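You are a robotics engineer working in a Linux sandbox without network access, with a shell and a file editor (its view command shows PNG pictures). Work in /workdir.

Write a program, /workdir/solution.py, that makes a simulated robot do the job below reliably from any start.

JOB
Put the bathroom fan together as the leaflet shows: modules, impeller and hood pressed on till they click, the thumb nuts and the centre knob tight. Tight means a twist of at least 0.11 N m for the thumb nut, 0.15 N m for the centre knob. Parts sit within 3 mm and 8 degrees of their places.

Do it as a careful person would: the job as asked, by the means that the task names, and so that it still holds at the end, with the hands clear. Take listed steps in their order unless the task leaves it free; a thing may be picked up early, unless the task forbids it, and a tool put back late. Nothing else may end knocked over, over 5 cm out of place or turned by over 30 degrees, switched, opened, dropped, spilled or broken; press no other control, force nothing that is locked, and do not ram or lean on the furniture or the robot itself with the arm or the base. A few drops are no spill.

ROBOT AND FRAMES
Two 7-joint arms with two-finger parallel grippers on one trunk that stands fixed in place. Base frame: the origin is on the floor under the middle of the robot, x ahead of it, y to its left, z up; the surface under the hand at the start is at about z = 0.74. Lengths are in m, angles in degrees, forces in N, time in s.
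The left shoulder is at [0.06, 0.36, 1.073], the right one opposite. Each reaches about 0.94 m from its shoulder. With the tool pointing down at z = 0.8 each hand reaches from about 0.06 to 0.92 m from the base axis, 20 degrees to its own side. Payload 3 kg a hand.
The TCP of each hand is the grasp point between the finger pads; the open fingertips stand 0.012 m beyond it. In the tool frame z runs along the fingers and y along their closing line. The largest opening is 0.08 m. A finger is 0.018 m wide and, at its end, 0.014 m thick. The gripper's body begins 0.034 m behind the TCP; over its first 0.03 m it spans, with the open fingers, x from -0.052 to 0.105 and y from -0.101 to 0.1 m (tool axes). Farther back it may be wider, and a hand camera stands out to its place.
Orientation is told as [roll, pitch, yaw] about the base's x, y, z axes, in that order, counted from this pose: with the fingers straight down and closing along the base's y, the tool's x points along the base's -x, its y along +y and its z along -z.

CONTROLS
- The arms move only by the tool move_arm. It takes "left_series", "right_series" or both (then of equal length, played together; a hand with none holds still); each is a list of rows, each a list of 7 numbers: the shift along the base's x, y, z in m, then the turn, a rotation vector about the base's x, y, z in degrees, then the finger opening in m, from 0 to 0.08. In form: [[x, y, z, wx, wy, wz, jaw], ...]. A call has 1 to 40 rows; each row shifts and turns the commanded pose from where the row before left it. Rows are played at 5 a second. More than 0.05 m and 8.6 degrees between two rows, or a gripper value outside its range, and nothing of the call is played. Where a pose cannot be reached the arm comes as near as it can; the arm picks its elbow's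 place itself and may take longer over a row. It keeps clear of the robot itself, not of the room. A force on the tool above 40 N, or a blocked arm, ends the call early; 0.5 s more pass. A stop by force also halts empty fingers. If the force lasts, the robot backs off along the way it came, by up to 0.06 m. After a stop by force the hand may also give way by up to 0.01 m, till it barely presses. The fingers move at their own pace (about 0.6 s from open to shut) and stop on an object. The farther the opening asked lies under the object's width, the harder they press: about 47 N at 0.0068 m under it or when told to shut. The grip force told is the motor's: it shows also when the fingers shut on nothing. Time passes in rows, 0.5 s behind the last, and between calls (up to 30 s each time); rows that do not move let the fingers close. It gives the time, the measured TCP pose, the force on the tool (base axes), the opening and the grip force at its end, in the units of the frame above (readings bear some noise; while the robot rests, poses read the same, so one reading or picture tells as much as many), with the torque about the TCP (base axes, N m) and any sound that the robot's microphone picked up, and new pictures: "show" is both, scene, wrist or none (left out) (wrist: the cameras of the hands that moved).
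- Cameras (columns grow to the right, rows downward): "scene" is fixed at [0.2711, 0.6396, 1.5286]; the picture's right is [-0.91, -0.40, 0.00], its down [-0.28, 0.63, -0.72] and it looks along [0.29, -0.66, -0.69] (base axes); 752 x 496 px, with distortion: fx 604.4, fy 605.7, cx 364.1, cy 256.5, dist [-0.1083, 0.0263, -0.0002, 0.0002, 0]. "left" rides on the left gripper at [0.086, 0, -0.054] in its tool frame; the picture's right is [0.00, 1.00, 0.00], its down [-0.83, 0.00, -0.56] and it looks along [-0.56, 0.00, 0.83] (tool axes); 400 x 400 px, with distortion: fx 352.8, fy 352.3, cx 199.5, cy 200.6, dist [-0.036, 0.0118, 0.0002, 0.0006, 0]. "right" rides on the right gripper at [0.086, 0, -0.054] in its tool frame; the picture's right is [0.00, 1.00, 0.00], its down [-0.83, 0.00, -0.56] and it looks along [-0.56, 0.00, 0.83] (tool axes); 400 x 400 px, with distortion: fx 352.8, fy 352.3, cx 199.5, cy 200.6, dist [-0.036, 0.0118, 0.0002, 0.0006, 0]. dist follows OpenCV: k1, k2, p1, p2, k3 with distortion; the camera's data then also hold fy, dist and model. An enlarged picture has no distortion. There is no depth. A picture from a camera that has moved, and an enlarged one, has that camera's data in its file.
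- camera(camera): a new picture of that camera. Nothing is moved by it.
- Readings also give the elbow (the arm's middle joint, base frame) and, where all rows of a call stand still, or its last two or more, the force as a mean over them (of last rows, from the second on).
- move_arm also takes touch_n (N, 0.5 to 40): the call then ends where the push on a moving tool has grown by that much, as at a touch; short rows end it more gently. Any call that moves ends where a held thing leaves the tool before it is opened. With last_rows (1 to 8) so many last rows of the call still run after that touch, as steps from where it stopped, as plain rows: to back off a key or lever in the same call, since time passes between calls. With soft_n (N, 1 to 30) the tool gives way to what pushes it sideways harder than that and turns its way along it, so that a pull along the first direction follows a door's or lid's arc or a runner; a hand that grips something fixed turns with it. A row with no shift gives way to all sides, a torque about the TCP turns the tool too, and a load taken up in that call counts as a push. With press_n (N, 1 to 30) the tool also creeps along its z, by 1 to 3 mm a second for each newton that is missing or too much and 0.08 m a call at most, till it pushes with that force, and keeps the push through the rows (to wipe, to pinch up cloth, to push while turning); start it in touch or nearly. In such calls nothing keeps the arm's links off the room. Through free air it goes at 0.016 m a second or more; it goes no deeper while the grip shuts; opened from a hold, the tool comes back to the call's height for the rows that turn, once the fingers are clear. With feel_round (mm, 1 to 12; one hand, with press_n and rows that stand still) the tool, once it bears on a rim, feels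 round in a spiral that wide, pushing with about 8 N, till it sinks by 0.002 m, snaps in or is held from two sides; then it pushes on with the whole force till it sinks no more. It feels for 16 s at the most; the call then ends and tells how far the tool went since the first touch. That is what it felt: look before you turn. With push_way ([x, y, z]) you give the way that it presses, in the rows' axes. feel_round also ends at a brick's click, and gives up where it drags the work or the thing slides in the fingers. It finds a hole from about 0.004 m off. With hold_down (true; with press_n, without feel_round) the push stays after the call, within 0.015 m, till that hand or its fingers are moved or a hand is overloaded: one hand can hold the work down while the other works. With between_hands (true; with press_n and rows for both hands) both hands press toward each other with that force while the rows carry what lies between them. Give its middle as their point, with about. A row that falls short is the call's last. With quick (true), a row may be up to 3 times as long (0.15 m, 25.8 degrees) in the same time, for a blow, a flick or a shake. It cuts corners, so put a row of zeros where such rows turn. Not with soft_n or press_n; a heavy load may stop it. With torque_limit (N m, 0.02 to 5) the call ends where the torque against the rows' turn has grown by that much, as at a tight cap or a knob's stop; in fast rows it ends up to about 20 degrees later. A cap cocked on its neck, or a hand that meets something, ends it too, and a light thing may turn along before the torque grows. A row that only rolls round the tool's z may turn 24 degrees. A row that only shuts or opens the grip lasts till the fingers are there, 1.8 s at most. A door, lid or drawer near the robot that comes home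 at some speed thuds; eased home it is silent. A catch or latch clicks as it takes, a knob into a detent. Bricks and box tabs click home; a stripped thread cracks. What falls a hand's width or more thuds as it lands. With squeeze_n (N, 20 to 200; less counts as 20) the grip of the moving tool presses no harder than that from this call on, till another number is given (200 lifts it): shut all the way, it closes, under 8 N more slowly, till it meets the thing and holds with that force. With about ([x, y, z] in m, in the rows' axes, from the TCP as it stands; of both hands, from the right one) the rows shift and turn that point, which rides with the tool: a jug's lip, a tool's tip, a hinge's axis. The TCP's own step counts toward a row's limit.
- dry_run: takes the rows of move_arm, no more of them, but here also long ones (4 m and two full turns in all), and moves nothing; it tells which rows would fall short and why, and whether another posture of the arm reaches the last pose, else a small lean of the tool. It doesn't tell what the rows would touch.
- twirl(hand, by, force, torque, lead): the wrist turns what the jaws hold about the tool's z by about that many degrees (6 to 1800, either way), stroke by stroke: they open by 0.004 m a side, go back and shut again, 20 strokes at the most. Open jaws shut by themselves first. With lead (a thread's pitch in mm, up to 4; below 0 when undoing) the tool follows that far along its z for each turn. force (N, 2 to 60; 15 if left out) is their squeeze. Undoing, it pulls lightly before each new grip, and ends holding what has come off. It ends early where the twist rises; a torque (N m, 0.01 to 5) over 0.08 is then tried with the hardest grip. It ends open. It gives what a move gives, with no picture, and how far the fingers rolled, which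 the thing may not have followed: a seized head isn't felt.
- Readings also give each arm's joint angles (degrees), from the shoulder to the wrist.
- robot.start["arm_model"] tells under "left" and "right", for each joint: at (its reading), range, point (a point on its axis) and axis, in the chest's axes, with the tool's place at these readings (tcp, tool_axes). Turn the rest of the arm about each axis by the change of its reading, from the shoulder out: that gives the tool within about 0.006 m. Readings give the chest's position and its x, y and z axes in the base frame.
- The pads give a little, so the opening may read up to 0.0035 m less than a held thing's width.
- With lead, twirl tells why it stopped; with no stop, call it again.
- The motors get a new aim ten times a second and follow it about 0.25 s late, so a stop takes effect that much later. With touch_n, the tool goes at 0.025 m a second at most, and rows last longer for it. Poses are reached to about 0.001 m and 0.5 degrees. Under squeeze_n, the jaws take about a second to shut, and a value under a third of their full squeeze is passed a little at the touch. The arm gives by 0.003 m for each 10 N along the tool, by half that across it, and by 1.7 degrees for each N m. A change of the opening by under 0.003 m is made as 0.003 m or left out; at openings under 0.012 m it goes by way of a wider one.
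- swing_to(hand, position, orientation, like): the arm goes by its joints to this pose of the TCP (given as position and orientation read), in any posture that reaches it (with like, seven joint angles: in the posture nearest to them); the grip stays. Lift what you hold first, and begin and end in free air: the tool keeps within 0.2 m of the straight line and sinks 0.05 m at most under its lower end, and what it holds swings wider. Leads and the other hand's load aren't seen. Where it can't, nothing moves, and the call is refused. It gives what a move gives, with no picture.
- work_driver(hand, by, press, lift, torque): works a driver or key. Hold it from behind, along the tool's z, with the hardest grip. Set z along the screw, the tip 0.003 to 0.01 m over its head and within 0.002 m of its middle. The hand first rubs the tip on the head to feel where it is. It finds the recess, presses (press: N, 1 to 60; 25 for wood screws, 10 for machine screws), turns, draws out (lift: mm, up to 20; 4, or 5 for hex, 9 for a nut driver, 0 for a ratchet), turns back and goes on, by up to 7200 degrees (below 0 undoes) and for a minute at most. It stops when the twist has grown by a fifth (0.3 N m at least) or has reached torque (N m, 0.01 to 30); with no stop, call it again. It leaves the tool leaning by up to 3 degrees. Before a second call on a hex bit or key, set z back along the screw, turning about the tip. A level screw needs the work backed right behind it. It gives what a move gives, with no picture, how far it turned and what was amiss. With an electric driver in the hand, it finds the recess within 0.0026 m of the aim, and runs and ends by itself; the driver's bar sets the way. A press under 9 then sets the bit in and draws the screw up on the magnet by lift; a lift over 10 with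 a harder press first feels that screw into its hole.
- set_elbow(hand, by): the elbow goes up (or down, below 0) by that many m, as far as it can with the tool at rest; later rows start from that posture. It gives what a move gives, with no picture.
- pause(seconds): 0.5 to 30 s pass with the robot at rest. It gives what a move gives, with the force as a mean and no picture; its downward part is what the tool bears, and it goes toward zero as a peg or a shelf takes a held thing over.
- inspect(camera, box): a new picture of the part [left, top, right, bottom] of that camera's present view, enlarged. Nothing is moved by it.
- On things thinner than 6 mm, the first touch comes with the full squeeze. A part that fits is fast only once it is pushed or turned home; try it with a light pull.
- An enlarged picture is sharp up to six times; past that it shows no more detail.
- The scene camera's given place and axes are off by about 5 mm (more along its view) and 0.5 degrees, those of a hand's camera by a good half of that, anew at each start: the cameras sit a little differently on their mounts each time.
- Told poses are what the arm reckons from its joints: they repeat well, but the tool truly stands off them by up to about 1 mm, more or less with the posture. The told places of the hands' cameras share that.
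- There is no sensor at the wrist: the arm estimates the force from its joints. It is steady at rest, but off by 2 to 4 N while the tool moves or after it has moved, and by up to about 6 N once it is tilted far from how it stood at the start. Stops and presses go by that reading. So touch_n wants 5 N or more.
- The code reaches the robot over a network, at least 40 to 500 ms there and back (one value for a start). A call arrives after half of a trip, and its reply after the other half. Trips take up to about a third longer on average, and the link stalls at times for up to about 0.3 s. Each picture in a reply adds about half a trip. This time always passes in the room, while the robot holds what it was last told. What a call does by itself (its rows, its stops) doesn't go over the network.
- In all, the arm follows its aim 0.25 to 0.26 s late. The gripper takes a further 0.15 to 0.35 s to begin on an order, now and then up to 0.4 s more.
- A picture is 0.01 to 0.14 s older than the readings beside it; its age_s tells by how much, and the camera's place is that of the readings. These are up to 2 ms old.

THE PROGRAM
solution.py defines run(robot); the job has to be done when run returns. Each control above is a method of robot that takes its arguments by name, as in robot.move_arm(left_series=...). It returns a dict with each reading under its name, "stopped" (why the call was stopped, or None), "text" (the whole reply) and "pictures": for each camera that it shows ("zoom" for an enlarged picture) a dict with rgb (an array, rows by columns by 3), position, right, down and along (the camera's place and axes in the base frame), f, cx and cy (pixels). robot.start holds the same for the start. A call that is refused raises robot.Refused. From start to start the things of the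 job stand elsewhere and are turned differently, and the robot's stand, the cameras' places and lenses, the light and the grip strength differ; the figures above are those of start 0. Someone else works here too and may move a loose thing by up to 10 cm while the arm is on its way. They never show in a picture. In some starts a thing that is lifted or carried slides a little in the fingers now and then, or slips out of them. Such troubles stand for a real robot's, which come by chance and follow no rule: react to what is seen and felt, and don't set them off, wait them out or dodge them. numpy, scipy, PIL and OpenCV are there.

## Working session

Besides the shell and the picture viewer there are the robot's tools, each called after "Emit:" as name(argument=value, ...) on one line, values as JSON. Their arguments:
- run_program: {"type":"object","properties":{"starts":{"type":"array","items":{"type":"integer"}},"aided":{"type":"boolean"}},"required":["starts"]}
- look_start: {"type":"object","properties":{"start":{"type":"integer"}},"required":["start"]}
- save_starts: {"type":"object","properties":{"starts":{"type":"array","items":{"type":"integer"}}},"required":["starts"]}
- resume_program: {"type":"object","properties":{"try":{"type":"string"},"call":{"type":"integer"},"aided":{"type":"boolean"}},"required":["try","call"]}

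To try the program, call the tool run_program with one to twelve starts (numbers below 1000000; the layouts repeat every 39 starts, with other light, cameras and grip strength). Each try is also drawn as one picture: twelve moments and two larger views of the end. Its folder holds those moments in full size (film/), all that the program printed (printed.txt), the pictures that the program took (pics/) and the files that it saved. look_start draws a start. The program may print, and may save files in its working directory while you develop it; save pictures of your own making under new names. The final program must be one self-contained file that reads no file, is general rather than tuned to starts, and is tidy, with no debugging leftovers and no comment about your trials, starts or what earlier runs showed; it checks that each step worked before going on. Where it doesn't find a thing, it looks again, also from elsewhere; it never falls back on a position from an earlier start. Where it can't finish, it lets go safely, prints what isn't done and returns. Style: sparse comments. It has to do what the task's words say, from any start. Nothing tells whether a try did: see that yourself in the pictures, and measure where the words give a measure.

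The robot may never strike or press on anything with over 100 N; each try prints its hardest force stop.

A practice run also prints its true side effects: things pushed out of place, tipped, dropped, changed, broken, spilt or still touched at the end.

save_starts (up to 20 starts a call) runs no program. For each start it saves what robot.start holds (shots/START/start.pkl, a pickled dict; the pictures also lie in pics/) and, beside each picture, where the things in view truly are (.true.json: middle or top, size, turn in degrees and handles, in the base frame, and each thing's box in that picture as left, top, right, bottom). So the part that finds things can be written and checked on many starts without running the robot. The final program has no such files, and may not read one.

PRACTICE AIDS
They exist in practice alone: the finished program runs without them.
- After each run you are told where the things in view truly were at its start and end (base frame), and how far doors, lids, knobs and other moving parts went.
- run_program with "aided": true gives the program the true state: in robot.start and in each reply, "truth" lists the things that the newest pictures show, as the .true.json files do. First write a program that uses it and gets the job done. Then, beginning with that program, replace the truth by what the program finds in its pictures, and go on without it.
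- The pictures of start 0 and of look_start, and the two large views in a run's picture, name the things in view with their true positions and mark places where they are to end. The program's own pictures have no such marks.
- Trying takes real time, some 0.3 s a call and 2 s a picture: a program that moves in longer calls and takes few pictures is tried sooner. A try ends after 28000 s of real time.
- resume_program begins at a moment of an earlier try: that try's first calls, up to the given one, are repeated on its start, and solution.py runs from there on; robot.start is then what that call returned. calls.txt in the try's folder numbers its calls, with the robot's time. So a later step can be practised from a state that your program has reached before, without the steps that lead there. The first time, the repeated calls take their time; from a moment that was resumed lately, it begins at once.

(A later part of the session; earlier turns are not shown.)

```bash
cd /workdir; cat dev/off.py; ls runs/030_start1/pics | sed -n 60,70p; cat runs/030_start1/pics/$(ls runs/030_start1/pics | grep json | sed -n 40p); for s in 0 6; do echo; echo == $s; grep -v "stops so far: ., the hardest at 40 N'\]\|identify\|see back\|scan" runs/030_start$s/log.txt | awk '/======== motor/{exit} {print}' | cut -c1-135 | grep -v 'see rubber\|!! install' | tail -n +4; done
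```

```text
import sys,glob,json,pickle,os,time
import numpy as np, cv2
np.set_printoptions(suppress=True,precision=2,linewidth=200)
for f in sorted(glob.glob('/workdir/dev/src/*.py')): exec(compile(open(f).read(),f,'exec'))
BYNAME={k.name:k for k in KINDS}
def loadpic(png):
    p=json.load(open(png[:-4]+'.json')); p['rgb']=cv2.imread(png)[...,::-1].copy(); return p
def fmt(p): return f"{np.round(p[:3,3],2)} yaw {heading(p[:3,0]):.2f} lean {lean(p):.2f}"
def overlay(view,kind=None,pose=None,k=1):
    im=cv2.resize(view.image.clip(0,255).astype(np.uint8),None,fx=k,fy=k,interpolation=cv2.INTER_CUBIC)
    if kind is not None:
        for u in visible(view,kind,pose)[1]: cv2.circle(im,tuple(((u+.5)*k*16-8).astype(int)),14,(255,0,0),-1,cv2.LINE_AA,4)
    return im[...,::-1]
def sheet(ims,cols,name='/workdir/tmp/m.png'):
    ims=list(ims); ims+=[ims[0]*0]*(-len(ims)%cols); cv2.imwrite(name,np.vstack([np.hstack(ims[i:i+cols]) for i in range(0,len(ims),cols)]))
def fingers0(gap): return Shape(*[(c+Y*gap/2)*(1,s,1) for s in(1,-1) for c in (block((-11,11),(-1.5,16.5),(-7,14)),block((-12.5,12.5),(5,28),(-35,-5)))])
def mkview(d,pose=None,gap=80):
    v=View.__new__(View); v.__dict__.update(d); v.rgb=cv2.imdecode(d['rgb'],1); v.image=cv2.GaussianBlur(v.rgb.astype(np.float32),(0,0),0.8); v.blockers=[(fingers0(gap),pose)] if pose is not None else []; return v
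def survey(s):
    out=pickle.load(open(glob.glob(f'/workdir/runs/*_start{s}/survey.pkl')[-1],'rb'))
    for r in out: r['wide']=mkview(r['wide'],r['pose']); r['zooms']=[(t,mkview(z,r['pose'])) for t,z in r['zooms']]
    return out
TRUTH=pickle.load(open('/workdir/truth.pkl','rb'))
def tname(t): return t['name'].replace('fan ','')
def tpose(t):
    c=np.array(t['centre'])*1000; P=flat(c[0],c[1],0,t['yaw'])
    if 'motor' in t['name']: P=P@shift(y=-14)
    if 'module' in t['name']: P=P@shift(z=11)@turn(x=90)@shift(z=-18)
    return P
047_zoom.png
049_zoom.json
049_zoom.png
050_zoom.json
050_zoom.png
051_zoom.json
051_zoom.png
054_zoom.json
054_zoom.png
055_zoom.json
055_zoom.png
{"position": [0.5893, -0.0593, 1.2422], "right": [0.0019, 1.0, 0.0031], "down": [0.9378, -0.0029, 0.3472], "along": [0.3472, 0.0022, -0.9378], "f": 345.4, "cx": 199.7, "cy": 200.6, "age_s": 0.042}
== 0
 104.4 #85  install ======== rubber bush
 104.4 #85   slide [-50.  10.   0.]
 126.8 #94   take_hold rubber bush r[509.6  57.5  13.5] y70 t0 cost 13
 137.3 #99   take_hold rubber bush 0.68/34 [506.6  56.9   0.4] y-0 l2 err[-1.4  0.8  0.4] tilt1
 137.3 #99   take_hold True hold [-0.3  0.7 13.5] bias [ 0.1 -0.3 -0.4] 1.7 gap 13.9
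 137.3 #99   insert r[ 645.8 -111.7   23.5] y56 t0
 140.9 #102    see_load rubber bush 0.83/35 [ 645.7 -110.2   66.4] y-14 l2 err[-0.4  1.6 -0.6] tilt1
 140.9 #102    see_load hold [-1.6  0.7 14.6] seen [-1.6  0.7 14.6] lean 0.6 gap 13.9 err[-0.3  1.5 -1. ] tilt1
 146.7 #104    feel False z 22.8 part 8.2 F[ 0.8 -1.2  4.4] gap 14.2
 148.7 #106    press z 22.8 part 8.2 F[-0.6  0.7 10.5] gap 14.2 
 152.5 #111   check rubber bush 0.98/54 [ 644.9 -110.3    9.8] y-14 l0 err[-1.1  0.7 -0.2] tilt0
 152.5 #111  install ======== rubber bush
 152.5 #111   take_hold rubber bush l[507.5 247.1  13.5] y-60 t0 cost 6
 167.7 #116      > ['stopped in row 1 (left hand): the held thing left the tool; the commanded pose is now the measured one']
 167.7 #117    !! take_hold the rubber bush is not between the fingers as it should be
 167.7 #117   take_hold rubber bush 0.27/26 [507.5 246.3  -0. ] y-0 l0 err[-0.5  0.3 -0. ] tilt0
 167.7 #117  recover RECOVER
 170.8 #119  install ======== rubber bush
 170.8 #119   take_hold rubber bush l[507.4 246.2  13.5] y-60 t0 cost 3
 178.4 #124    !! take_hold the rubber bush is not between the fingers as it should be
 178.4 #124   take_hold rubber bush 0.23/39 [507.8 246.6  -0. ] y0 l0 err[-0.2  0.6 -0. ] tilt0
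 178.4 #124  recover RECOVER
 181.3 #126  install ======== rubber bush
 181.3 #126   take_hold rubber bush l[507.7 246.5  13.5] y-60 t0 cost 3
 189.0 #131    !! take_hold the rubber bush is not between the fingers as it should be
 189.0 #131   take_hold rubber bush 0.23/40 [508.1 246.4  -0. ] y-0 l0 err[ 0.1  0.4 -0. ] tilt0
 189.0 #131  recover RECOVER
 192.2 #133  install ======== rubber bush
 192.2 #133   take_hold rubber bush l[507.8 246.3  13.5] y-60 t0 cost 3
 199.6 #138   take_hold rubber bush 0.56/39 [507.8 246.9   0.9] y0 l2 err[-0.3  1.1  0.9] tilt0
 199.6 #138   take_hold True hold [ 0.5  0.3 13.8] bias [ 0.3 -0.5 -1. ] 2.3 gap 15.2
 199.6 #138   insert l[552.4 -87.7  23.8] y-90 t0
 203.7 #141    see_load rubber bush 1.00/39 [551.6 -89.1  66.5] y-29 l3 err[-0.4 -0.8 -0.5] tilt0
 203.7 #141    see_load hold [-1.8 -0.2 15.2] seen [-1.8 -0.2 15.2] lean 0.8 gap 15.2 err[-0.4 -1.7 -1.4] tilt0
 208.9 #143    feel False z 22.9 part 7.6 F[-2.3 -0.9  2. ] gap 15.8
 213.1 #147    press z 20.2 part 4.9 F[ 0.5 -2.   8.4] gap 15.8 
 216.8 #152   check rubber bush 0.96/55 [553.  -86.5  10.2] y-29 l0 err[-0.   0.5  0.2] tilt0
 216.8 #152  install ======== rubber bush
 216.8 #152   take_hold rubber bush r[ 482.3 -209.    14.9] y150 t10 cost 10
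 233.7 #158   take_hold rubber bush 0.67/36 [ 482.  -209.1   -0.1] y0 l1 err[-0.9  0.9 -0.1] tilt1
 233.7 #158   take_hold True hold [-2.4 -0.4 14.6] bias [ 0.  -0.1  0.1] 1.0 gap 14.5
 233.7 #158   insert r[ 578.8 -177.6   24.8] y91 t10
 237.8 #161    see_load rubber bush 1.00/36 [ 578.5 -175.8   66.3] y-59 l1 err[-0.5  1.1 -0.7] tilt1
 237.8 #161    see_load hold [-2.4 -0.4 14.6] seen [-3.4  0.2 14.9] lean 0.2 gap 14.5 err[ 0.1  0.3 -0.1] tilt1
 242.9 #163    feel False z 22.4 part 7.6 F[-0.1 -0.4  4.1] gap 14.9
 244.9 #165    press z 22.3 part 7.5 F[ 1.4 -0.7  9.9] gap 14.9 
 248.4 #170   check rubber bush 0.96/55 [ 578.  -177.1    9.7] y-59 l0 err[-1.   0.9 -0.3] tilt0

== 6
  70.2 #57  install ======== rubber bush
  70.2 #57   take_hold rubber bush l[712.8 200.8  13.5] y-60 t0 cost 16
  82.4 #62      > ['stopped in row 1 (left hand): the held thing left the tool; the commanded pose is now the measured one']
  82.4 #63    !! take_hold the rubber bush is not between the fingers as it should be
  82.4 #63   take_hold rubber bush 0.30/27 [711.9 199.5  -0. ] y0 l0 err[-1.1 -0.5 -0. ] tilt0
  82.4 #63  recover RECOVER
  84.6 #65  install ======== rubber bush
  84.6 #65   take_hold rubber bush l[712.6 199.9  13.5] y-60 t0 cost 13
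  91.4 #69      > ['stopped in row 1 (left hand): the held thing left the tool; the commanded pose is now the measured one']
  91.4 #70   take_hold rubber bush 0.39/28 [711.7 200.1   0.5] y0 l1 err[-0.3  0.2  0.5] tilt0
  91.4 #70   take_hold True hold [ 0.2 -0.4 13.4] bias [ 0.4 -0.9 -0.6] 0.9 gap 12.5
  91.4 #70   insert l[698.1  21.5  23.4] y-48 t0
  94.1 #73    see_load rubber bush 0.54/28 [697.5  21.7  67.4] y12 l0 err[ 0.5 -0.3  0.4] tilt0
  94.1 #73    see_load hold [ 0.2 -0.4 13.4] seen [-0.7 -0.4 13.8] lean 0.2 gap 12.5 err[ 0.5 -0.4  0.3] tilt0
  98.3 #75    feel True z 23.3 part 9.9 F[0.  0.5 0.3] gap 14.8
 100.5 #78    press z 23.3 part 9.9 F[ 1.  -0.8  8.4] gap 14.8 
 103.7 #83   check rubber bush 0.98/55 [697.1  22.2   9.6] y12 l0 err[ 0.1  0.2 -0.4] tilt0
 103.7 #83  install ======== rubber bush
 103.7 #83   take_hold rubber bush l[551.9 172.8  13.5] y-60 t0 cost 0
 111.2 #88   take_hold rubber bush 0.43/30 [551.6 172.4   0.4] y0 l1 err[-0.4  0.4  0.4] tilt0
 111.2 #88   take_hold True hold [ 0.3 -0.  13.4] bias [ 0.3 -0.5 -0.4] 0.9 gap 13.3
 111.2 #88   insert l[617.6  73.7  23.4] y-63 t0
 111.7 #89      > ['stopped in row 1 (left hand): the held thing left the tool; the commanded pose is now the measured one']
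 111.7 #89    !! insert the left hand was stopped: stopped in row 1 (left hand): the held thing left the tool; the commanded pose is no
 111.7 #89  recover RECOVER
 112.7 #90   put_down l[500.2 179.7  13.4] y-60 t0
 114.5 #92    see_load rubber bush 0.63/27 [500.  179.6  20.1] y0 l1 err[-0.1 -0.3  0.1] tilt0
 114.5 #92    see_load hold [ 0.3 -0.  13.4] seen [-0.5 -0.  13.7] lean 0.1 gap 12.5 err[-0.1 -0.2 -0. ] tilt0
 116.3 #93    feel True z 12.9 part -0.5 F[ 0.2  1.3 -0.5] gap 12.5
 119.2 #97  install ======== rubber bush
 119.2 #97   take_hold rubber bush l[499.8 179.2  13.5] y-70 t0 cost 1
 125.6 #102   take_hold rubber bush 0.63/30 [498.9 180.1   1. ] y0 l2 err[-0.2  1.2  1. ] tilt0
 125.6 #102   take_hold True hold [ 0.  -0.3 13.2] bias [ 0.3 -1.1 -1. ] 1.7 gap 13.7
 125.6 #102   insert l[617.8  74.   23.2] y-88 t0
 128.3 #105    see_load rubber bush 0.84/32 [616.9  73.   66.3] y-18 l2 err[-0.1 -0.8 -0.7] tilt0
 128.3 #105    see_load hold [-2.  -0.8 14.3] seen [-2.  -0.8 14.3] lean 0.2 gap 13.7 err[-0.1 -2.1 -1.6] tilt0
 131.3 #107    feel True z 49.5 part 35.2 F[-0.8  1.4  0.2] gap 13.7
 132.9 #110    see_load rubber bush 0.78/32 [617.1  73.9  69.1] y-18 l3 err[-0.9 -1.9 -0.9] tilt2
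 132.9 #110    see_load hold [-2.  -0.8 14.3] seen [-2.9 -0.7 13.2] lean 0.2 gap 13.7 err[-1.1 -2.4 -2.9] tilt2
 136.0 #112    feel True z 47.8 part 33.5 F[-1.  -0.1 -0.6] gap 13.7
 137.6 #115    see_load rubber bush 0.75/32 [620.4  74.9  69.9] y-18 l3 err[-0.7 -1.8 -1.1] tilt3
 137.6 #115    see_load hold [-2.  -0.8 14.3] seen [-2.7 -0.6 13.1] lean 0.3 gap 13.7 err[-0.9 -2.5 -3.3] tilt3
 140.7 #117    feel True z 46.7 part 32.4 F[-0.1 -0.3 -1.5] gap 14.0
 142.3 #120    see_load rubber bush 0.65/31 [618.8  76.2  70.8] y-18 l2 err[-0.2 -1.6 -1.2] tilt3
 142.3 #120    see_load hold [-2.5 -0.4 12.1] seen [-2.5 -0.4 12.1] lean 0.7 gap 13.7 err[-0.2 -2.9 -2.2] tilt3
 145.3 #122    feel True z 46.0 part 33.8 F[0.2 2.  0.4] gap 13.7
 146.9 #125    see_load rubber bush 0.69/32 [616.7  75.7  68.7] y-18 l3 err[-0.3 -2.1 -1.3] tilt3
 146.9 #125    see_load hold [-2.5 -0.4 12.1] seen [-2.7 -0.6 11.6] lean 0.2 gap 13.7 err[-0.2 -3.3 -2.8] tilt3
 149.9 #127    feel True z 45.8 part 33.6 F[ 0.  -0.2 -1.8] gap 13.7
 151.6 #130    see_load rubber bush 0.77/31 [616.6  73.9  69.3] y-19 l3 err[-0.4 -1.8 -0.7] tilt4
 151.6 #130    see_load hold [-2.5 -0.4 12.1] seen [-2.8 -0.4 10.9] lean 0.1 gap 13.7 err[-0.5 -2.9 -2.9] tilt4
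 154.7 #132    feel True z 45.0 part 32.8 F[-0.7  1.2 -1.4] gap 13.7
 156.3 #135    see_load rubber bush 0.55/31 [618.8  67.9  68. ] y-18 l0 err[-0.2 -6.1 -5. ] tilt5
 156.3 #135    see_load hold [-6.  -0.5 12.4] seen [-6.  -0.5 12.4] lean 1.4 gap 13.7 err[-0.3 -7.4 -6. ] tilt5
 159.5 #137    feel True z 42.7 part 30.4 F[-0.1  0.5 -2.1] gap 13.7
 161.1 #140    see_load rubber bush 0.48/31 [621.8  71.3  67.9] y-18 l2 err[-0.2 -7.5 -5.1] tilt7
 161.1 #140    see_load hold [-6.  -0.5 12.4] seen [-7.2 -0.5 12.5] lean 0.2 gap 13.7 err[-0.3 -7.7 -5.9] tilt7
 164.3 #142    feel True z 42.2 part 29.9 F[-0.4  0.4  0.6] gap 13.7
 164.3 #142    !! insert the rubber bush does not go on
 164.3 #142  recover RECOVER
 165.2 #143   put_down l[508.4 185.9  12.3] y-70 t1
 167.6 #145    see_load rubber bush 0.50/32 [510.5 179.9  20.5] y-0 l1 err[ 2.4 -8.1 -6.5] tilt8
 167.6 #145    see_load hold [-7.9 -0.5 13.4] seen [-7.9 -0.5 13.4] lean 1.2 gap 13.7 err[ 2.8 -9.3 -7.5] tilt8
 169.4 #146       > ['stops so far: 1, the hardest at 40 N', 'stopped in row 1 (left hand): the force on the tool passed its limit at 4
 169.4 #146    feel True z 12.4 part -0.9 F[-0.2  1.2 -1. ] gap 13.7
 172.1 #150  install ======== rubber bush
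 172.1 #150   take_hold rubber bush l[507.3 187.8  13.5] y-70 t0 cost 1
 178.5 #155   take_hold rubber bush 0.68/44 [506.3 188.5   0.9] y0 l3 err[-0.8  0.8  0.9] tilt0
 178.5 #155   take_hold True hold [-0.2 -0.7 13.3] bias [ 0.5 -1.  -1. ] 2.9 gap 14.8
 178.5 #155   insert l[621.4  72.5  23.3] y-88 t0
 181.2 #158    see_load rubber bush 0.88/43 [621.   71.2  67. ] y-18 l2 err[ 0.  -0.6 -0. ] tilt0
 181.2 #158    see_load hold [-2.1 -0.5 14.6] seen [-2.1 -0.5 14.6] lean 1.0 gap 14.8 err[ 0.2 -2.  -1. ] tilt0
 185.0 #160    feel True z 28.5 part 13.9 F[-0.4  0.3 -1. ] gap 13.7
 187.0 #163    see_load rubber bush 0.97/35 [620.   72.9  64.2] y-18 l2 err[-0.   1.1  0.2] tilt6
 187.0 #163    see_load hold [-2.4 -0.5 18. ] seen [-2.4 -0.5 18. ] lean 0.5 gap 13.7 err[ 0.1 -0.3 -0.7] tilt6
 191.2 #165    feel True z 28.3 part 10.4 F[ 0.1  0.9 -2.1] gap 13.7
 193.5 #168    press z 28.3 part 10.4 F[ 0.3 -0.6  8.9] gap 13.7 
 196.5 #173   check rubber bush 0.98/55 [620.7  73.    9.7] y-18 l0 err[-0.3  0.  -0.3] tilt0
 196.5 #173  install ======== rubber bush
 196.5 #173   take_hold rubber bush l[803.3 215.   14.2] y-20 t5 cost 2
 205.2 #178    !! take_hold the rubber bush is not between the fingers as it should be
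 205.2 #178   take_hold rubber bush 0.28/32 [802.9 213.2  -0. ] y-0 l0 err[-0.1  0.2 -0. ] tilt0
 205.2 #178  recover RECOVER
 207.3 #180  install ======== rubber bush
 207.3 #180   take_hold rubber bush l[803.1 213.8  14.2] y-20 t5 cost 2
 213.8 #185   take_hold rubber bush 0.67/33 [803.1 213.1   0.5] y0 l3 err[-0.1  0.2  0.5] tilt0
 213.8 #185   take_hold True hold [ 1.1 -0.6 14.1] bias [-0.1  0.  -0.5] 2.6 gap 13.7
 213.8 #185   insert l[615.8 -21.2  24.1] y-69 t5
 217.0 #188    see_load rubber bush 0.85/33 [616.3 -22.9  67. ] y-48 l3 err[ 0.2 -0.7 -0. ] tilt0
 217.0 #188    see_load hold [ 1.1 -0.6 14.1] seen [-0.  -0.7 14.6] lean 0.4 gap 13.7 err[-0.1  0.3 -0.1] tilt0
 221.1 #190    feel True z 23.8 part 9.7 F[-1.2  2.2  0.4] gap 14.0
 224.9 #194    press z 22.5 part 8.4 F[-0.6  1.8  9.6] gap 14.0 
 227.8 #199   check rubber bush 0.98/54 [616.  -22.    9.7] y-48 l0 err[-0.   0.  -0.3] tilt0
```

```bash
cd /workdir; grep -v "stops so far: ., the hardest at 40 N'\]\|identify\|see back\|scan" runs/030_start0/log.txt | awk '/======== motor/{p=1} p' | cut -c1-150 | grep -v '!! install\|see thumb' | head -120
```

```text
 248.4 #170  install ======== motor
 252.3 #172   take_hold motor r[646.6  51.5  28. ] y60 t0 cost 13
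 256.3 #174    see motor 0.70/177 [644.3  50.5   0. ] y30 l0 err[-0.7  0.5 -0.2] tilt0
 261.9 #177   take_hold motor 0.64/86 [643.9  51.    0.3] y30 l0 err[-0.1  1.   0. ] tilt0
 261.9 #177   take_hold True hold [-0.6  0.7 28.3] bias [ 0.1  0.  -0.2] 0.2 gap 41.3
 261.9 #177   insert r[ 592.  -125.3   37.5] y75 t0
 265.2 #179    see_load motor 0.48/84 [ 591.1 -124.4   57.8] y46 l1 err[-0.4  0.7  0.5] tilt0
 265.2 #179    see_load hold [-0.6  0.7 28.3] seen [-1.   0.5 27.9] lean 0.2 gap 41.3 err[-0.6  0.8 -0.1] tilt0
 269.4 #181    feel False z 36.3 part 8.0 F[-1.2 -1.2  5.7] gap 41.3
 270.5 #182    press z 36.3 part 8.0 F[-2.4 -1.7  9.2] gap 41.3 
 274.2 #187   check motor 0.59/164 [ 592.2 -124.7    8.2] y46 l0 err[-0.4  0.8 -0. ] tilt0
 274.2 #187  install ======== thumb nut
 274.2 #187   take_hold thumb nut r[525.   23.2  14. ] y60 t0 cost 1
 284.1 #192   take_hold thumb nut 1.00/60 [523.8  21.7   0.5] y-0 l2 err[-1.3 -0.5  0.5] tilt1
 284.1 #192   take_hold True hold [-0.7  0.7 14.4] bias [ 0.2  0.2 -0.5] 2.2 gap 17.8
 284.1 #192   insert r[ 645.5 -110.5   37.4] y60 t0
 287.0 #193      > ['stopped in row 7 (right hand): the held thing left the tool; the commanded pose is now the measured one']
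 287.0 #193    !! insert the right hand was stopped: stopped in row 7 (right hand): the held thing left the tool; the commanded pose is now the measur
 287.0 #193  recover RECOVER
 289.9 #195   seek thumb nut
 292.6 #198  install ======== thumb nut
 292.6 #198   take_hold thumb nut r[573.4  -5.7  14. ] y90 t0 cost 1
 303.0 #203   take_hold thumb nut 0.93/67 [573.   -7.    0.4] y0 l2 err[-1.  -0.2  0.4] tilt179
 303.0 #203   take_hold True hold [ 0.6  0.5 13.8] bias [ 0.   0.2 -0.4] 1.9 gap 18.8
 303.0 #203   insert r[ 646.1 -109.7   36.8] y30 t0
 307.5 #206    see_load thumb nut 0.94/68 [ 645.1 -109.3   67.2] y-59 l2 err[-1.1  0.6  0.2] tilt179
 307.5 #206    see_load hold [ 0.6  0.5 13.8] seen [ 0.4  1.3 14.2] lean 0.1 gap 18.8 err[-0.5 -0.1  0.2] tilt179
 312.1 #208    feel True z 41.4 part 27.6 F[3.1 0.9 0. ] gap 18.2
 315.2 #211    press z 41.4 part 27.6 F[-0.4  0.7  9.4] gap 18.2 
 318.9 #216   check thumb nut 0.95/82 [ 644.4 -108.8   28.1] y-59 l0 err[-1.6  1.2  0.1] tilt180
 385.0 #220   twirl (800, 0.06) (800.0, False) [ 645.  -111.    41.5] y-12 None 
 455.3 #222   twirl (800, 0.06) (800.0, False) [ 645.3 -110.9   40.5] y-91 None 
 519.9 #224   twirl (800, 0.06) (520.0, True) [ 645.1 -110.8   38.6] y-43  
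 519.9 #225   tighten fan -76.0 rel -35 z 0.769
 527.0 #231    press z 38.6 part 0.0 F[-1.4 -0.8 14.5] gap 17.8 
 531.1 #235   tighten fan -76.0 rel -51 z 0.769 tcp 38.4 
 544.2 #236   twirl (8, 0.13) (0.0, True) [ 644.8 -110.5   38.5] y-61  
 545.4 #239   check thumb nut 0.67/87 [ 645.  -108.8   23.5] y-62 l0 err[0.  1.2 0.5] tilt180
 545.4 #239  install ======== thumb nut
 545.4 #239   take_hold thumb nut l[501.5 134.6  14. ] y-80 t0 cost 5
 560.3 #245   take_hold thumb nut 0.98/62 [500.8 134.2   0.9] y0 l2 err[-0.3  1.5  0.9] tilt0
 560.3 #245   take_hold True hold [-0.5 -0.1 13.8] bias [ 0.1 -0.9 -0.9] 2.3 gap 18.8
 560.3 #245   insert l[554.1 -80.4  36.8] y-83 t0
 562.7 #246      > ['stopped in row 4 (left hand): the held thing left the tool; the commanded pose is now the measured one']
 562.7 #246    !! insert the left hand was stopped: stopped in row 4 (left hand): the held thing left the tool; the commanded pose is now the measured
 562.7 #246  recover RECOVER
 565.7 #248   seek thumb nut
 568.4 #251  install ======== thumb nut
 568.4 #251   take_hold thumb nut l[526.1 138.9  14. ] y-70 t0 cost 3
 578.5 #256   take_hold thumb nut 1.00/61 [525.7 138.2   0.9] y0 l2 err[-0.4  0.4  0.9] tilt0
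 578.5 #256   take_hold True hold [-0.1  0.  14.5] bias [ 0.3 -0.9 -0.9] 2.2 gap 18.8
 578.5 #256   insert l[554.  -80.8  37.5] y-57 t0
 582.0 #259    see_load thumb nut 0.90/62 [553.9 -79.9  68.2] y13 l2 err[-0.2  0.3  1.2] tilt0
 582.0 #259    see_load hold [-0.1  0.  14.5] seen [-0.4  0.3 14.4] lean 0.2 gap 18.8 err[ 0.  -0.6  0.2] tilt0
 586.7 #261    feel True z 41.7 part 27.2 F[-0.9 -1.3  0.6] gap 17.8
 589.8 #264    press z 41.6 part 27.1 F[ 0.  -0.6  8.7] gap 17.8 
 593.5 #269   check thumb nut 0.94/82 [553.4 -81.7  28.8] y13 l0 err[-0.6  1.3  0.8] tilt0
 675.3 #274   twirl (800, 0.06) (800.0, False) [551.3 -83.1  42.9] y-5 None 
 745.6 #276   twirl (800, 0.06) (800.0, False) [552.2 -83.6  40.3] y-85 None 
 801.2 #278   twirl (800, 0.06) (542.0, True) [552.5 -83.2  39.8] y-41  
 801.2 #279   tighten fan -77.0 rel -33 z 0.769
 808.4 #285    press z 39.6 part 0.0 F[-2.5  0.2 15.8] gap 17.8 
 812.5 #289   tighten fan -78.0 rel -49 z 0.769 tcp 39.3 
 825.1 #290   twirl (8, 0.13) (0.0, True) [552.8 -81.2  39.3] y-61  
 826.3 #293   check thumb nut 0.76/74 [553.6 -81.   23.2] y9 l0 err[-0.4  1.   0.2] tilt0
 826.3 #293  install ======== thumb nut
 826.3 #293   take_hold thumb nut l[742.6 105.3  14. ] y-70 t0 cost 15
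 841.7 #299   take_hold thumb nut 1.00/62 [741.4 102.8   0.9] y0 l2 err[-0.7  1.   0.9] tilt0
 841.7 #299   take_hold True hold [-0.3 -0.1 15. ] bias [ 0.3 -0.9 -0.9] 2.0 gap 18.8
 841.7 #299   insert l[ 568.8 -175.2   38. ] y-91 t0
 844.8 #300      > ['left hand out of reach, approached as far as the arm can: row 8 (row 8: joint 1 at its end (1 is at the shoulder); short by 0.02 
 844.8 #300    !! insert the left hand was stopped: out of reach
 844.8 #300  recover RECOVER
 846.0 #301   put_down l[590.   50.3  15. ] y-70 t0
 848.5 #303    see_load thumb nut 0.98/61 [589.4  50.8  21. ] y-0 l2 err[-0.7 -0.  -0. ] tilt0
 848.5 #303    see_load hold [-0.3 -0.1 15. ] seen [-0.2  0.3 15.6] lean 0.1 gap 18.5 err[-0.7 -1.4 -0.3] tilt0
 851.1 #304    feel True z 14.7 part -0.3 F[-0.9 -1.1 -0.8] gap 18.5
 854.8 #308  install ======== thumb nut
 854.8 #308   take_hold thumb nut r[589.5  51.1  14. ] y80 t0 cost 3
 870.0 #314   take_hold thumb nut 1.00/58 [589.3  50.6   0.3] y-0 l2 err[-0.8 -0.6  0.3] tilt0
 870.0 #314   take_hold True hold [ 0.1  0.6 14.2] bias [ 0.   0.  -0.2] 1.9 gap 17.8
 870.0 #314   insert r[ 569.3 -175.5   37.2] y74 t0
 873.7 #317    see_load thumb nut 0.85/59 [ 568.8 -175.8   67.2] y-6 l2 err[-1.2 -0.9  0.2] tilt0
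 873.7 #317    see_load hold [ 0.1  0.6 14.2] seen [ 0.7  0.8 13.3] lean 0.1 gap 17.8 err[-0.8 -0.2 -0.9] tilt0
 878.4 #319    feel True z 41.2 part 27.0 F[2.2 0.6 0.4] gap 17.8
 881.5 #322    press z 41.2 part 27.0 F[-0.6 -0.1 11.3] gap 17.8 
 885.0 #327   check thumb nut 0.91/82 [ 567.8 -176.1   28.1] y-6 l0 err[-1.2 -0.1  0.1] tilt0
 949.7 #331   twirl (800, 0.06) (800.0, False) [ 566.5 -176.5   41.1] y-15 None 
1020.5 #333   twirl (800, 0.06) (800.0, False) [ 567.2 -176.    41.3] y-94 None 
1085.3 #335   twirl (800, 0.06) (542.0, True) [ 568.7 -176.3   39.1] y-58  
1085.3 #336   tighten fan -83.0 rel -132 z 0.769
1091.4 #341    press z 39.2 part 0.0 F[-0.5 -1.7 14.7] gap 17.8 
1095.5 #345   tighten fan -83.0 rel -149 z 0.769 tcp 38.8 
1101.4 #346   twirl (8, 0.13) (8.0, False) [ 568.4 -175.3   38.9] y-83 None 
1101.4 #347   tighten fan -90.0 rel -149 z 0.769
1107.5 #352    press z 38.6 part 0.0 F[-0.6 -0.9 15. ] gap 17.8 
1111.8 #356   tighten fan -91.0 rel -164 z 0.769 tcp 38.2 
1124.7 #357   twirl (8, 0.13) (0.0, True) [ 567.4 -176.6   38.2] y-102  
1126.0 #360    !! check the thumb nut does not sit as it should
1126.0 #360   check thumb nut 0.15/71 [ 574.6 -170.3   21.5] y-7 l0 err[ 6.6  6.7 -1.5] tilt0
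1126.0 #360  recover RECOVER
1129.7 #362  install ======== thumb nut
1151.5 #366   twirl (800, 0.06) (29.0, True) [ 566.3 -176.2   38.2] y35  
1151.5 #367   tighten fan -91.0 rel -165 z 0.769
1156.5 #371    press z 39.4 part 0.0 F[-1.6 -1.7 14.2] gap 17.8 
1160.8 #375   tighten fan -91.0 rel -166 z 0.769 tcp 38.5 
1166.8 #376   twirl (8, 0.13) (8.0, False) [ 567.2 -176.4   38.6] y10 None 
1166.8 #377   tighten fan -91.0 rel -166 z 0.769
1173.0 #382    press z 38.5 part 0.0 F[-0.9 -0.4 14.6] gap 18.8 
1177.2 #386   tighten fan -91.0 rel -166 z 0.769 tcp 36.6 
1190.2 #387   twirl (8, 0.13) (0.0, True) [ 566.8 -176.9   36.6] y-10  
1191.4 #390   check thumb nut 0.68/81 [ 566.7 -175.9   23.1] y-18 l0 err[-1.3  1.1  0.1] tilt0
1191.4 #390  install ======== humidity module
1191.4 #390   take_hold humidity module r[ 455.3 -158.5   19.5] y8 t33 cost 116
1195.7 #392    see humidity module 0.00/60 [ 491.9 -158.9   11. ] y-88 l90 err[ 23.9 -66.4   0. ] tilt90
1195.7 #392    seek humidity module
1200.2 #395   take_hold False
1200.2 #395   take_hold humidity module r[436.  -93.8  19.5] y9 t33 cost 113
1207.9 #397    see humidity module 0.98/60 [466.1 -90.   11. ] y-82 l90 err[-1.7  0.4 -0. ] tilt90
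1213.7 #400   take_hold humidity module 0.74/35 [465.3 -89.3  10.8] y-82 l90 err[-2.5  0.2 -0.1] tilt90
```

```bash
cd /workdir; grep '#35[89]' runs/030_start0/log.txt | cut -c1-130; grep -v "stops so far: ., the hardest at 40 N'\]\|identify\|see back\|scan" runs/030_start0/log.txt | awk '/#400/{p=1} p' | cut -c1-150 | grep -v '!! install\|see thumb\|RECOVER\|=====' | head -42; echo; grep -v "stops so far: ., the hardest at 40 N'\]\|identify\|see back\|scan" runs/030_start6/log.txt | awk '/======== humid/{p=1} p' | cut -c1-150 | grep -v '!! install\|see thumb\|RECOVER'
```

```text
1126.0 #359    see back plate 0.62/134 [ 594.9 -119.1   -0. ] y-82 l0 err[-1.1  9.9  0.5] tilt0
1213.7 #400   take_hold humidity module 0.74/35 [465.3 -89.3  10.8] y-82 l90 err[-2.5  0.2 -0.1] tilt90
1213.7 #400   take_hold True hold [-21.3   0.7  23.8] bias [-0.1  0.2 -0.1] 0.3 gap 35.0
1213.7 #400   put_down r[546.6  67.5  30.9] y120 t57
1220.1 #402    see_load humidity module 0.85/34 [549.5  61.5  20.3] y30 l1 err[-1.7  1.7  2.3] tilt0
1220.1 #402    see_load hold [-22.3   0.6  22.3] seen [-22.3   0.6  22.3] lean 0.4 gap 35.0 err[-1.7  1.8  2.2] tilt0
1222.5 #403    feel True z 32.8 part 1.9 F[0.8 2.9 2.1] gap 35.0
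1226.2 #407    see humidity module 0.45/40 [549.9  61.    0. ] y30 l0 err[-1.1  1.   0. ] tilt0
1226.2 #407   take_hold humidity module r[549.9  61.   33. ] y30 t0 cost 2
1231.6 #409    see humidity module 0.62/60 [550.4  60.5   0. ] y29 l0 err[-0.6  0.5  0. ] tilt0
1236.9 #412   take_hold humidity module 0.70/70 [550.2  60.8   0.3] y29 l1 err[-0.6  0.9  0.2] tilt0
1236.9 #412   take_hold True hold [-0.2  0.7 33. ] bias [ 0.5 -0.  -0.2] 0.7 gap 21.1
1236.9 #412   insert r[ 651.3 -186.2   38. ] y86 t0
1242.3 #415    see_load humidity module 0.69/70 [ 650.6 -186.2   45.1] y87 l0 err[-0.3  0.9  0.1] tilt0
1242.3 #415    see_load hold [-0.2  0.7 33. ] seen [-0.5  0.5 33. ] lean 0.2 gap 21.1 err[-0.5  0.9 -0.2] tilt0
1246.8 #417    feel True z 43.2 part 10.2 F[ 0.9 -0.2 -2.7] gap 21.1
1252.0 #422       > ['heard: snap']
1252.0 #422    press z 39.3 part 6.3 F[ 2.7  0.4 18.7] gap 21.1 heard: snap
1255.7 #427   check humidity module 0.77/60 [ 650.6 -187.2    7.5] y87 l0 err[-1.5 -0.2  1.5] tilt1
1255.7 #427   take_hold timer module l[742.7  55.8  19.5] y-84 t33 cost 114
1267.7 #430    see timer module 0.75/60 [744.5  21.3  11. ] y-174 l90 err[-0.4  0.2  0. ] tilt90
1273.0 #433    !! take_hold the timer module is not between the fingers as it should be
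1273.0 #433   take_hold timer module 0.17/30 [744.2  21.8  11. ] y-174 l90 err[0.3 0.7 0. ] tilt90
1276.4 #435   take_hold timer module l[741.2  52.4  19.5] y-84 t33 cost 111
1278.8 #437    see timer module 0.87/60 [744.   21.8  11.1] y-173 l90 err[-0.1  0.7  0.1] tilt90
1284.4 #440    !! take_hold the timer module is not between the fingers as it should be
1284.4 #440   take_hold timer module 0.23/30 [743.8  21.6  11.1] y-173 l90 err[-0.3  0.5  0.1] tilt90
1288.0 #442   take_hold timer module l[740.4  52.9  19.5] y-83 t33 cost 111
1290.1 #444    see timer module 0.87/60 [743.3  21.6  11.1] y-173 l90 err[-0.9  0.5  0.1] tilt90
1295.8 #447    !! take_hold the timer module is not between the fingers as it should be
1295.8 #447   take_hold timer module 0.23/30 [743.   21.6  11.1] y-173 l90 err[-0.3  0.5  0.1] tilt90
1299.3 #449   take_hold timer module l[739.5  52.7  19.6] y-83 t33 cost 111
1301.7 #451    see timer module 0.87/60 [742.9  21.3  11.2] y-172 l90 err[-0.4  0.1  0.2] tilt90
1307.4 #454    !! take_hold the timer module is not between the fingers as it should be
1307.4 #454   take_hold timer module 0.21/34 [743.1  21.   11.2] y-172 l90 err[-0.3  0.8  0.2] tilt90
1310.5 #456   take_hold timer module l[738.8  52.3  19.6] y-82 t33 cost 111
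1312.9 #458    see timer module 0.83/60 [743.   21.3  11.2] y-172 l90 err[-0.6  1.1  0.2] tilt90
1318.6 #461    !! take_hold the timer module is not between the fingers as it should be
1318.6 #461   take_hold timer module 0.23/35 [742.6  21.2  11.2] y-172 l90 err[0.1 1.  0.2] tilt90
1322.1 #463   take_hold timer module l[738.5  52.3  19.7] y-82 t33 cost 111
1324.4 #465    see timer module 0.92/60 [742.5  21.5  11.2] y-172 l90 err[-0.1  1.3  0.2] tilt90
1330.0 #468    !! take_hold the timer module is not between the fingers as it should be
1330.0 #468   take_hold timer module 0.23/35 [742.3  21.1  11.2] y-172 l90 err[-0.3  0.9  0.2] tilt90

 965.0 #344  install ======== humidity module
 965.0 #344   take_hold humidity module l[747.9 465.4  19. ] y-174 t52 cost 156
 977.7 #347    see humidity module 0.48/84 [779.2 467.8  11. ] y-84 l90 err[ 0.3 -0.2  0. ] tilt90
 982.5 #350   take_hold humidity module 0.88/72 [779.  468.   12.6] y-84 l89 err[0.1 0.  1.8] tilt90
 982.5 #350   take_hold True hold [12.7  0.1 28.9] bias [-0.2 -1.6 -0.4] 0.9 gap 35.9
 982.5 #350   put_down l[508.1 217.7  30.6] y-75 t38
 989.2 #352    see_load humidity module 0.89/66 [510.2 210.   20.3] y14 l1 err[-0.8  0.2  0.3] tilt0
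 989.2 #352    see_load hold [11.6 -0.6 29.9] seen [11.6 -0.6 29.9] lean 0.1 gap 35.9 err[-0.6 -1.6 -0.1] tilt0
 991.1 #353    feel True z 30.3 part -0.4 F[-0.5  2.2 -1. ] gap 35.9
 994.3 #357    see humidity module 0.92/84 [510.8 209.7   0. ] y16 l0 err[-0.2 -1.3  0. ] tilt0
 994.3 #357   take_hold humidity module l[510.8 209.7  33. ] y-164 t0 cost 3
 998.9 #359    see humidity module 0.67/60 [510.8 210.2   0. ] y16 l0 err[-0.2 -0.8  0. ] tilt0
1003.1 #362   take_hold humidity module 0.75/71 [511.3 210.2   0.6] y16 l0 err[0.2 0.2 0.5] tilt0
1003.1 #362   take_hold True hold [ 0.1 -0.  32.5] bias [-0.6  0.1 -0.5] 0.3 gap 21.1
1003.1 #362   insert l[690.4 -33.1  37.5] y-100 t0
1008.2 #365    see_load humidity module 0.69/71 [691.3 -32.6  44.5] y80 l1 err[-0.7  0.2  0.5] tilt0
1008.2 #365    see_load hold [ 0.1 -0.  32.5] seen [ 0.6 -0.1 32.9] lean 0.2 gap 21.1 err[-1.  -0.7  0.3] tilt0
1011.4 #367    feel True z 43.4 part 10.9 F[-0.7  0.9 -0.8] gap 21.1
1015.9 #373    press z 38.6 part 6.1 F[ 1.9 -2.2 18.2] gap 21.1 heard: snap
1019.4 #378   check humidity module 0.67/60 [689.9 -31.    7.3] y80 l0 err[-0.2  1.   1.3] tilt1
1019.4 #378  install ======== timer module
1019.4 #378   take_hold timer module l[701.9 290.7  19.5] y-76 t33 cost 106
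1023.1 #380    see timer module 0.87/60 [709.4 259.8  11. ] y-166 l90 err[ 0.1  0.2 -0. ] tilt90
1027.9 #383    !! take_hold the timer module is not between the fingers as it should be
1027.9 #383   take_hold timer module 0.18/34 [709.2 259.5  11. ] y-166 l90 err[-0.1  0.9 -0. ] tilt90
1030.4 #385  install ======== timer module
1030.4 #385   take_hold timer module l[701.9 290.2  19.5] y-76 t33 cost 106
1032.3 #387    see timer module 0.97/60 [709.4 258.8  11. ] y-166 l90 err[0.  0.3 0. ] tilt90
1037.0 #390   take_hold timer module 0.60/35 [708.7 259.   11.3] y-166 l90 err[-0.5  0.5  0.3] tilt90
1037.0 #390   take_hold True hold [-21.   -0.5  24.5] bias [-0.1 -0.3  0.1] 0.3 gap 35.1
1037.0 #390   put_down l[711.8 308.9  30.9] y75 t57
1043.2 #392    see_load timer module 0.76/34 [708.5 300.9  22. ] y-15 l1 err[-0.4 -0.9  2. ] tilt0
1043.2 #392    see_load hold [-18.8   0.2  24.6] seen [-18.8   0.2  24.6] lean 0.8 gap 35.1 err[-0.5 -1.1  2.1] tilt0
1045.1 #393    feel True z 31.4 part 2.1 F[-1.7  2.2 -0.6] gap 35.1
1048.7 #397    see timer module 0.50/40 [708.6 301.7   0. ] y-14 l0 err[-0.4 -0.3  0. ] tilt0
1048.7 #397   take_hold timer module l[708.6 301.7  33. ] y-14 t0 cost 2
1053.4 #399    see timer module 0.63/60 [708.6 301.7   0. ] y-14 l0 err[-0.4 -0.3  0. ] tilt0
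1057.7 #402   take_hold timer module 0.71/70 [708.1 301.    0.3] y-15 l0 err[-0.7 -0.1  0.3] tilt0
1057.7 #402   take_hold True hold [ 0.2 -0.4 32.4] bias [ 0.4  0.1 -0.3] 0.5 gap 21.1
1057.7 #402   insert l[708.1  71.8  37.4] y-99 t0
1061.8 #405    see_load timer module 0.73/71 [707.6  72.3  43.9] y-100 l1 err[-0.6  0.1  0.9] tilt1
1061.8 #405    see_load hold [ 0.2 -0.4 32.4] seen [-0.  -0.3 32.3] lean 0.2 gap 21.1 err[-0.6  0.1  0.6] tilt1
1065.0 #407    feel True z 43.2 part 10.8 F[-0.7  0.8 -3.2] gap 21.1
1070.3 #414    press z 37.7 part 5.3 F[ 1.   0.5 23.4] gap 21.1 heard: snap
1073.6 #419   check timer module 0.77/60 [708.1  73.7   6.7] y-100 l0 err[-0.   1.8  1.7] tilt1
1073.6 #419  install ======== capacitor
1073.6 #419   take_hold capacitor l[650.3 210.6  34. ] y-60 t0 cost 0
1076.8 #421    see capacitor 1.00/126 [650.2 209.7   0. ] y0 l0 err[-0.8 -0.3  0. ] tilt0
1081.2 #424   take_hold capacitor 0.93/111 [649.3 209.8   0.9] y0 l1 err[-0.9  1.   0.9] tilt0
1081.2 #424   take_hold True hold [-0.3 -0.9 34.1] bias [ 0.2 -0.6 -0.9] 1.0 gap 18.3
1081.2 #424   insert l[583.2  41.1  38.1] y-55 t0
1083.8 #427    see_load capacitor 0.85/110 [583.   40.7  46.8] y5 l1 err[-1.2  0.8  0.8] tilt0
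1083.8 #427    see_load hold [-0.3 -0.9 34.1] seen [-0.3 -0.7 34.5] lean 0.2 gap 18.3 err[-0.9  0.   0.3] tilt0
1087.4 #429    feel True z 37.7 part 3.6 F[-0.1 -0.6 -1.9] gap 18.3
1089.7 #432    press z 37.6 part 3.5 F[0.9 0.7 9.1] gap 18.3 
1092.4 #437   check capacitor 0.90/97 [582.5  40.9   4.5] y5 l0 err[-0.6 -0.   0.5] tilt0
1092.4 #437  install ======== impeller
1095.0 #439   take_hold impeller l[569.5 498.5  28.5] y-30 t0 cost 1
1099.1 #441    see impeller 0.87/75 [569.3 497.4  -0. ] y0 l0 err[-0.7 -0.6 -0.4] tilt0
1103.8 #444   take_hold impeller 0.90/69 [570.7 495.5  -0.6] y0 l2 err[ 1.4 -1.3 -0.9] tilt0
1103.8 #444   take_hold True hold [-1.1 -0.6 28.6] bias [-1.3  0.8  0.6] 1.6 gap 32.8
1103.8 #444   insert l[642.8  31.   76.6] y-69 t0
1108.1 #446    see_load impeller 0.91/70 [642.5  27.5  96. ] y-39 l2 err[ 0.3 -2.2 -1.4] tilt0
1108.1 #446    see_load hold [-1.1 -0.6 28.6] seen [-1.1 -0.9 28.8] lean 0.4 gap 32.8 err[ 0.2 -1.  -0.5] tilt0
1111.6 #448    feel True z 78.1 part 49.5 F[-0.2  0.4 -1.5] gap 32.8
1115.4 #453    press z 76.3 part 47.7 F[ 0.1 -0.5 24.7] gap 32.8 heard: snap
1118.1 #458   check impeller 0.88/75 [642.2  29.5  47.6] y-40 l0 err[ 0.2 -0.5 -0.8] tilt0
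1118.1 #458  install ======== hood
1126.5 #461   take_hold hood r[ 744.  -227.4   95. ] y60 t0 cost 16
1129.6 #463    see hood 0.97/166 [ 741.1 -221.2    0.1] y3 l0 err[0.1 0.8 0.1] tilt0
1129.6 #463   take_hold False
1132.5 #465   take_hold hood r[ 741.1 -221.2   95.1] y60 t0 cost 13
1135.3 #467    see hood 0.99/164 [ 740.9 -221.6    0.1] y3 l0 err[-0.1  0.4  0.1] tilt0
1140.2 #470   take_hold hood 1.00/79 [ 739.2 -222.     0.3] y3 l0 err[-0.8 -0.1  0.3] tilt0
1140.2 #470   take_hold True hold [ 0.7  0.7 95.1] bias [ 0.1 -0.  -0.2] 0.1 gap 28.9
1140.2 #470   insert r[643.3  30.6  99.1] y47 t0
1143.7 #472    see_load hood 1.00/79 [642.7  31.1  50.9] y-10 l0 err[-0.4 -0.4 -0.1] tilt0
1143.7 #472    see_load hold [ 0.7  0.7 95.1] seen [ 0.5  0.8 95. ] lean 0.3 gap 28.9 err[-0.4 -0.5 -0.4] tilt0
1147.1 #474    feel True z 100.5 part 5.4 F[-4.4  1.7  0. ] gap 28.9
1151.7 #480    press z 99.0 part 3.9 F[-0.4 -1.1 28. ] gap 28.9 heard: snap
1154.7 #484    see hood 0.99/168 [642.2  30.3   4. ] y-10 l0 err[-0.8  0.3  0. ] tilt0
1154.7 #485   check hood 1.00/169 [642.2  30.4   4.1] y-10 l0 err[-0.8  0.3  0.1] tilt0
1154.7 #485  install ======== filter mat
1157.5 #487   see hood 1.00/202 [642.4  30.3   4.1] y-10 l0 err[-0.6  0.2  0.1] tilt0
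1157.5 #487   take_hold filter mat r[ 545.  -360.6   18.7] y50 t5 cost 1
1161.6 #489    see filter mat 0.77/132 [ 544.8 -360.5    0. ] y0 l0 err[-0.2  0.5 -0.5] tilt0
1166.4 #492   take_hold filter mat 0.87/62 [ 544.4 -360.5    0.9] y-0 l0 err[-0.5  0.6  0.4] tilt0
1166.4 #492   take_hold True hold [-1.8  0.6 18.4] bias [ 0.1  0.5 -0.8] 0.1 gap 45.6
1166.4 #492   insert r[642.9  29.9 100.5] y69 t5
1170.9 #494    see_load filter mat 0.86/63 [642.3  30.2 156.7] y20 l0 err[-0.7  0.2  0.2] tilt0
1170.9 #494    see_load hold [-1.8  0.6 18.4] seen [-1.5  0.8 18.5] lean 0.2 gap 45.6 err[-0.4  1.  -0.6] tilt0
1175.5 #496    feel True z 100.9 part 82.4 F[-3.2  0.7  1.3] gap 45.6
1177.8 #499    press z 100.7 part 82.2 F[ 0.  -0.3  8.4] gap 45.6 
1180.5 #503    see hood 1.00/51 [642.1  30.1   4.1] y-10 l0 err[-0.9  0.   0.1] tilt0
1180.5 #504   check filter mat 0.93/130 [642.1  29.5  82.9] y20 l0 err[-0.9  0.5  0.4] tilt0
1180.5 #504  install ======== front disc
1182.9 #506   see hood 1.00/72 [642.5  30.4   4.1] y-10 l0 err[-0.4  0.3  0.1] tilt0
1182.9 #506   take_hold front disc r[ 536.9 -171.6   18. ] y70 t0 cost 0
1186.0 #508    see front disc 0.90/96 [ 536.2 -173.3   -0. ] y0 l0 err[-0.8 -0.3 -0. ] tilt0
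1190.9 #511   take_hold front disc 1.00/61 [ 534.9 -173.3    0.3] y-0 l1 err[-1.1 -0.3  0.3] tilt0
1190.9 #511   take_hold True hold [ 0.1  0.6 17.8] bias [ 0.2  0.6 -0.3] 0.5 gap 38.6
1190.9 #511   insert r[643.1  30.5 118.8] y75 t0
1194.7 #513    see_load front disc 0.98/60 [642.8  30.9 156.4] y5 l1 err[-0.3 -0.   0.4] tilt0
1194.7 #513    see_load hold [ 0.1  0.6 17.8] seen [-0.2  0.4 17.6] lean 0.4 gap 38.6 err[-0.4  0.2 -0.1] tilt0
1198.5 #515    feel True z 117.8 part 100.0 F[-3.8  1.4  1. ] gap 38.6
1200.0 #517    press z 117.9 part 100.1 F[ 0.7 -0.2  8.3] gap 38.6 
1203.2 #521    see hood 1.00/46 [642.2  30.7   4.1] y-10 l0 err[-0.8  0.6  0.1] tilt0
1203.2 #522   check front disc 0.57/82 [641.4  30.3  99.7] y5 l0 err[-0.6  0.3 -0.3] tilt0
1203.2 #522  install ======== centre knob
1203.2 #522   take_hold centre knob r[496.6 -46.2  18.4] y170 t20 cost 19
1208.8 #524    see centre knob 0.97/58 [495.8 -48.2   0. ] y0 l0 err[-0.2 -0.2 -1.7] tilt0
1213.1 #527   take_hold centre knob 0.78/50 [495.9 -49.2   0.6] y0 l1 err[ 0.  -0.3 -1.1] tilt0
1213.1 #527   take_hold True hold [-6.4  1.2 17.1] bias [-0.2  0.  -0.6] 1.2 gap 24.6
1213.1 #527   insert r[643.3  30.5 132.3] y85 t20
1217.8 #529    see hood 0.97/77 [642.5  30.5   4.1] y-10 l0 err[-0.5  0.4  0.1] tilt0
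1217.8 #530    see_load centre knob 0.71/51 [641.8  29.6 156.9] y-85 l1 err[-1.2 -0.5 -0.8] tilt0
1217.8 #530    see_load hold [-6.4  1.2 17.1] seen [-5.6  1.1 16.9] lean 0.3 gap 24.6 err[-1.2  0.5 -1.9] tilt0
1220.8 #532    feel True z 143.7 part 125.4 F[-3.6  0.   0.8] gap 24.6
1222.3 #534    see hood 0.97/77 [642.   30.3   4.1] y-10 l0 err[-1.   0.2  0.1] tilt0
1222.3 #535    see_load centre knob 0.70/50 [641.8  29.5 157.6] y-85 l1 err[-1.2 -0.6 -1.1] tilt0
1222.3 #535    see_load hold [-6.4  1.2 17.1] seen [-5.5  1.2 17.4] lean 0.3 gap 24.6 err[-1.1  0.7 -1.8] tilt0
1225.6 #537    feel True z 140.3 part 122.0 F[-2.1  0.2  1.6] gap 24.6
1227.1 #539    press z 140.3 part 122.0 F[ 0.  -0.1  8.4] gap 24.6 
1230.0 #543    see hood 1.00/85 [642.4  30.4   4.1] y-10 l0 err[-0.6  0.2  0.1] tilt0
1230.0 #544   check centre knob 0.95/59 [642.1  30.1 122.8] y-85 l0 err[-0.9  0.1 -0.9] tilt0
1238.8 #547   see hood 0.97/63 [642.6  30.1   4.1] y-10 l0 err[-0.4 -0.   0.1] tilt0
1300.6 #549   twirl (800, 0.06) (711.0, False) [641.6  31.1 138.4] y-245 None heard: snap
1365.2 #551   twirl (800, 0.06) (720.0, False) [641.3  31.3 138.3] y-245 None heard: snap
1430.9 #553   twirl (800, 0.06) (540.0, False) [642.1  31.4 136.1] y-245 None heard: snap
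1470.9 #555   twirl (800, 0.06) (155.0, True) [641.   31.4 135.6] y-182  heard: snap
1470.9 #556   tighten fan -100.0 rel 154 z 0.865
1476.1 #562    press z 135.7 part 0.0 F[ 1.3 -0.4 14.5] gap 25.0 
1479.5 #566   tighten fan -100.0 rel 140 z 0.865 tcp 135.0 
1484.8 #567   twirl (8, 0.17) (8.0, False) [642.9  29.6 135.1] y-208 None 
1484.8 #568   tighten fan -100.0 rel 140 z 0.865
1489.8 #574    press z 135.2 part 0.0 F[ 0.2 -1.  15.6] gap 24.6 
1493.1 #578   tighten fan -100.0 rel 134 z 0.865 tcp 134.4 
1505.6 #579   twirl (8, 0.17) (0.0, True) [641.5  29.2 134.6] y-226  
1506.6 #581    see hood 0.87/63 [637.7  27.3   4.1] y-10 l0 err[0.8 0.2 0.1] tilt0
1506.6 #582   check centre knob 0.90/59 [637.8  26.8 116.5] y-85 l0 err[ 0.8 -0.2 -1.2] tilt0
1516.1 #584  pictures 197 cpu 22.687613791
```

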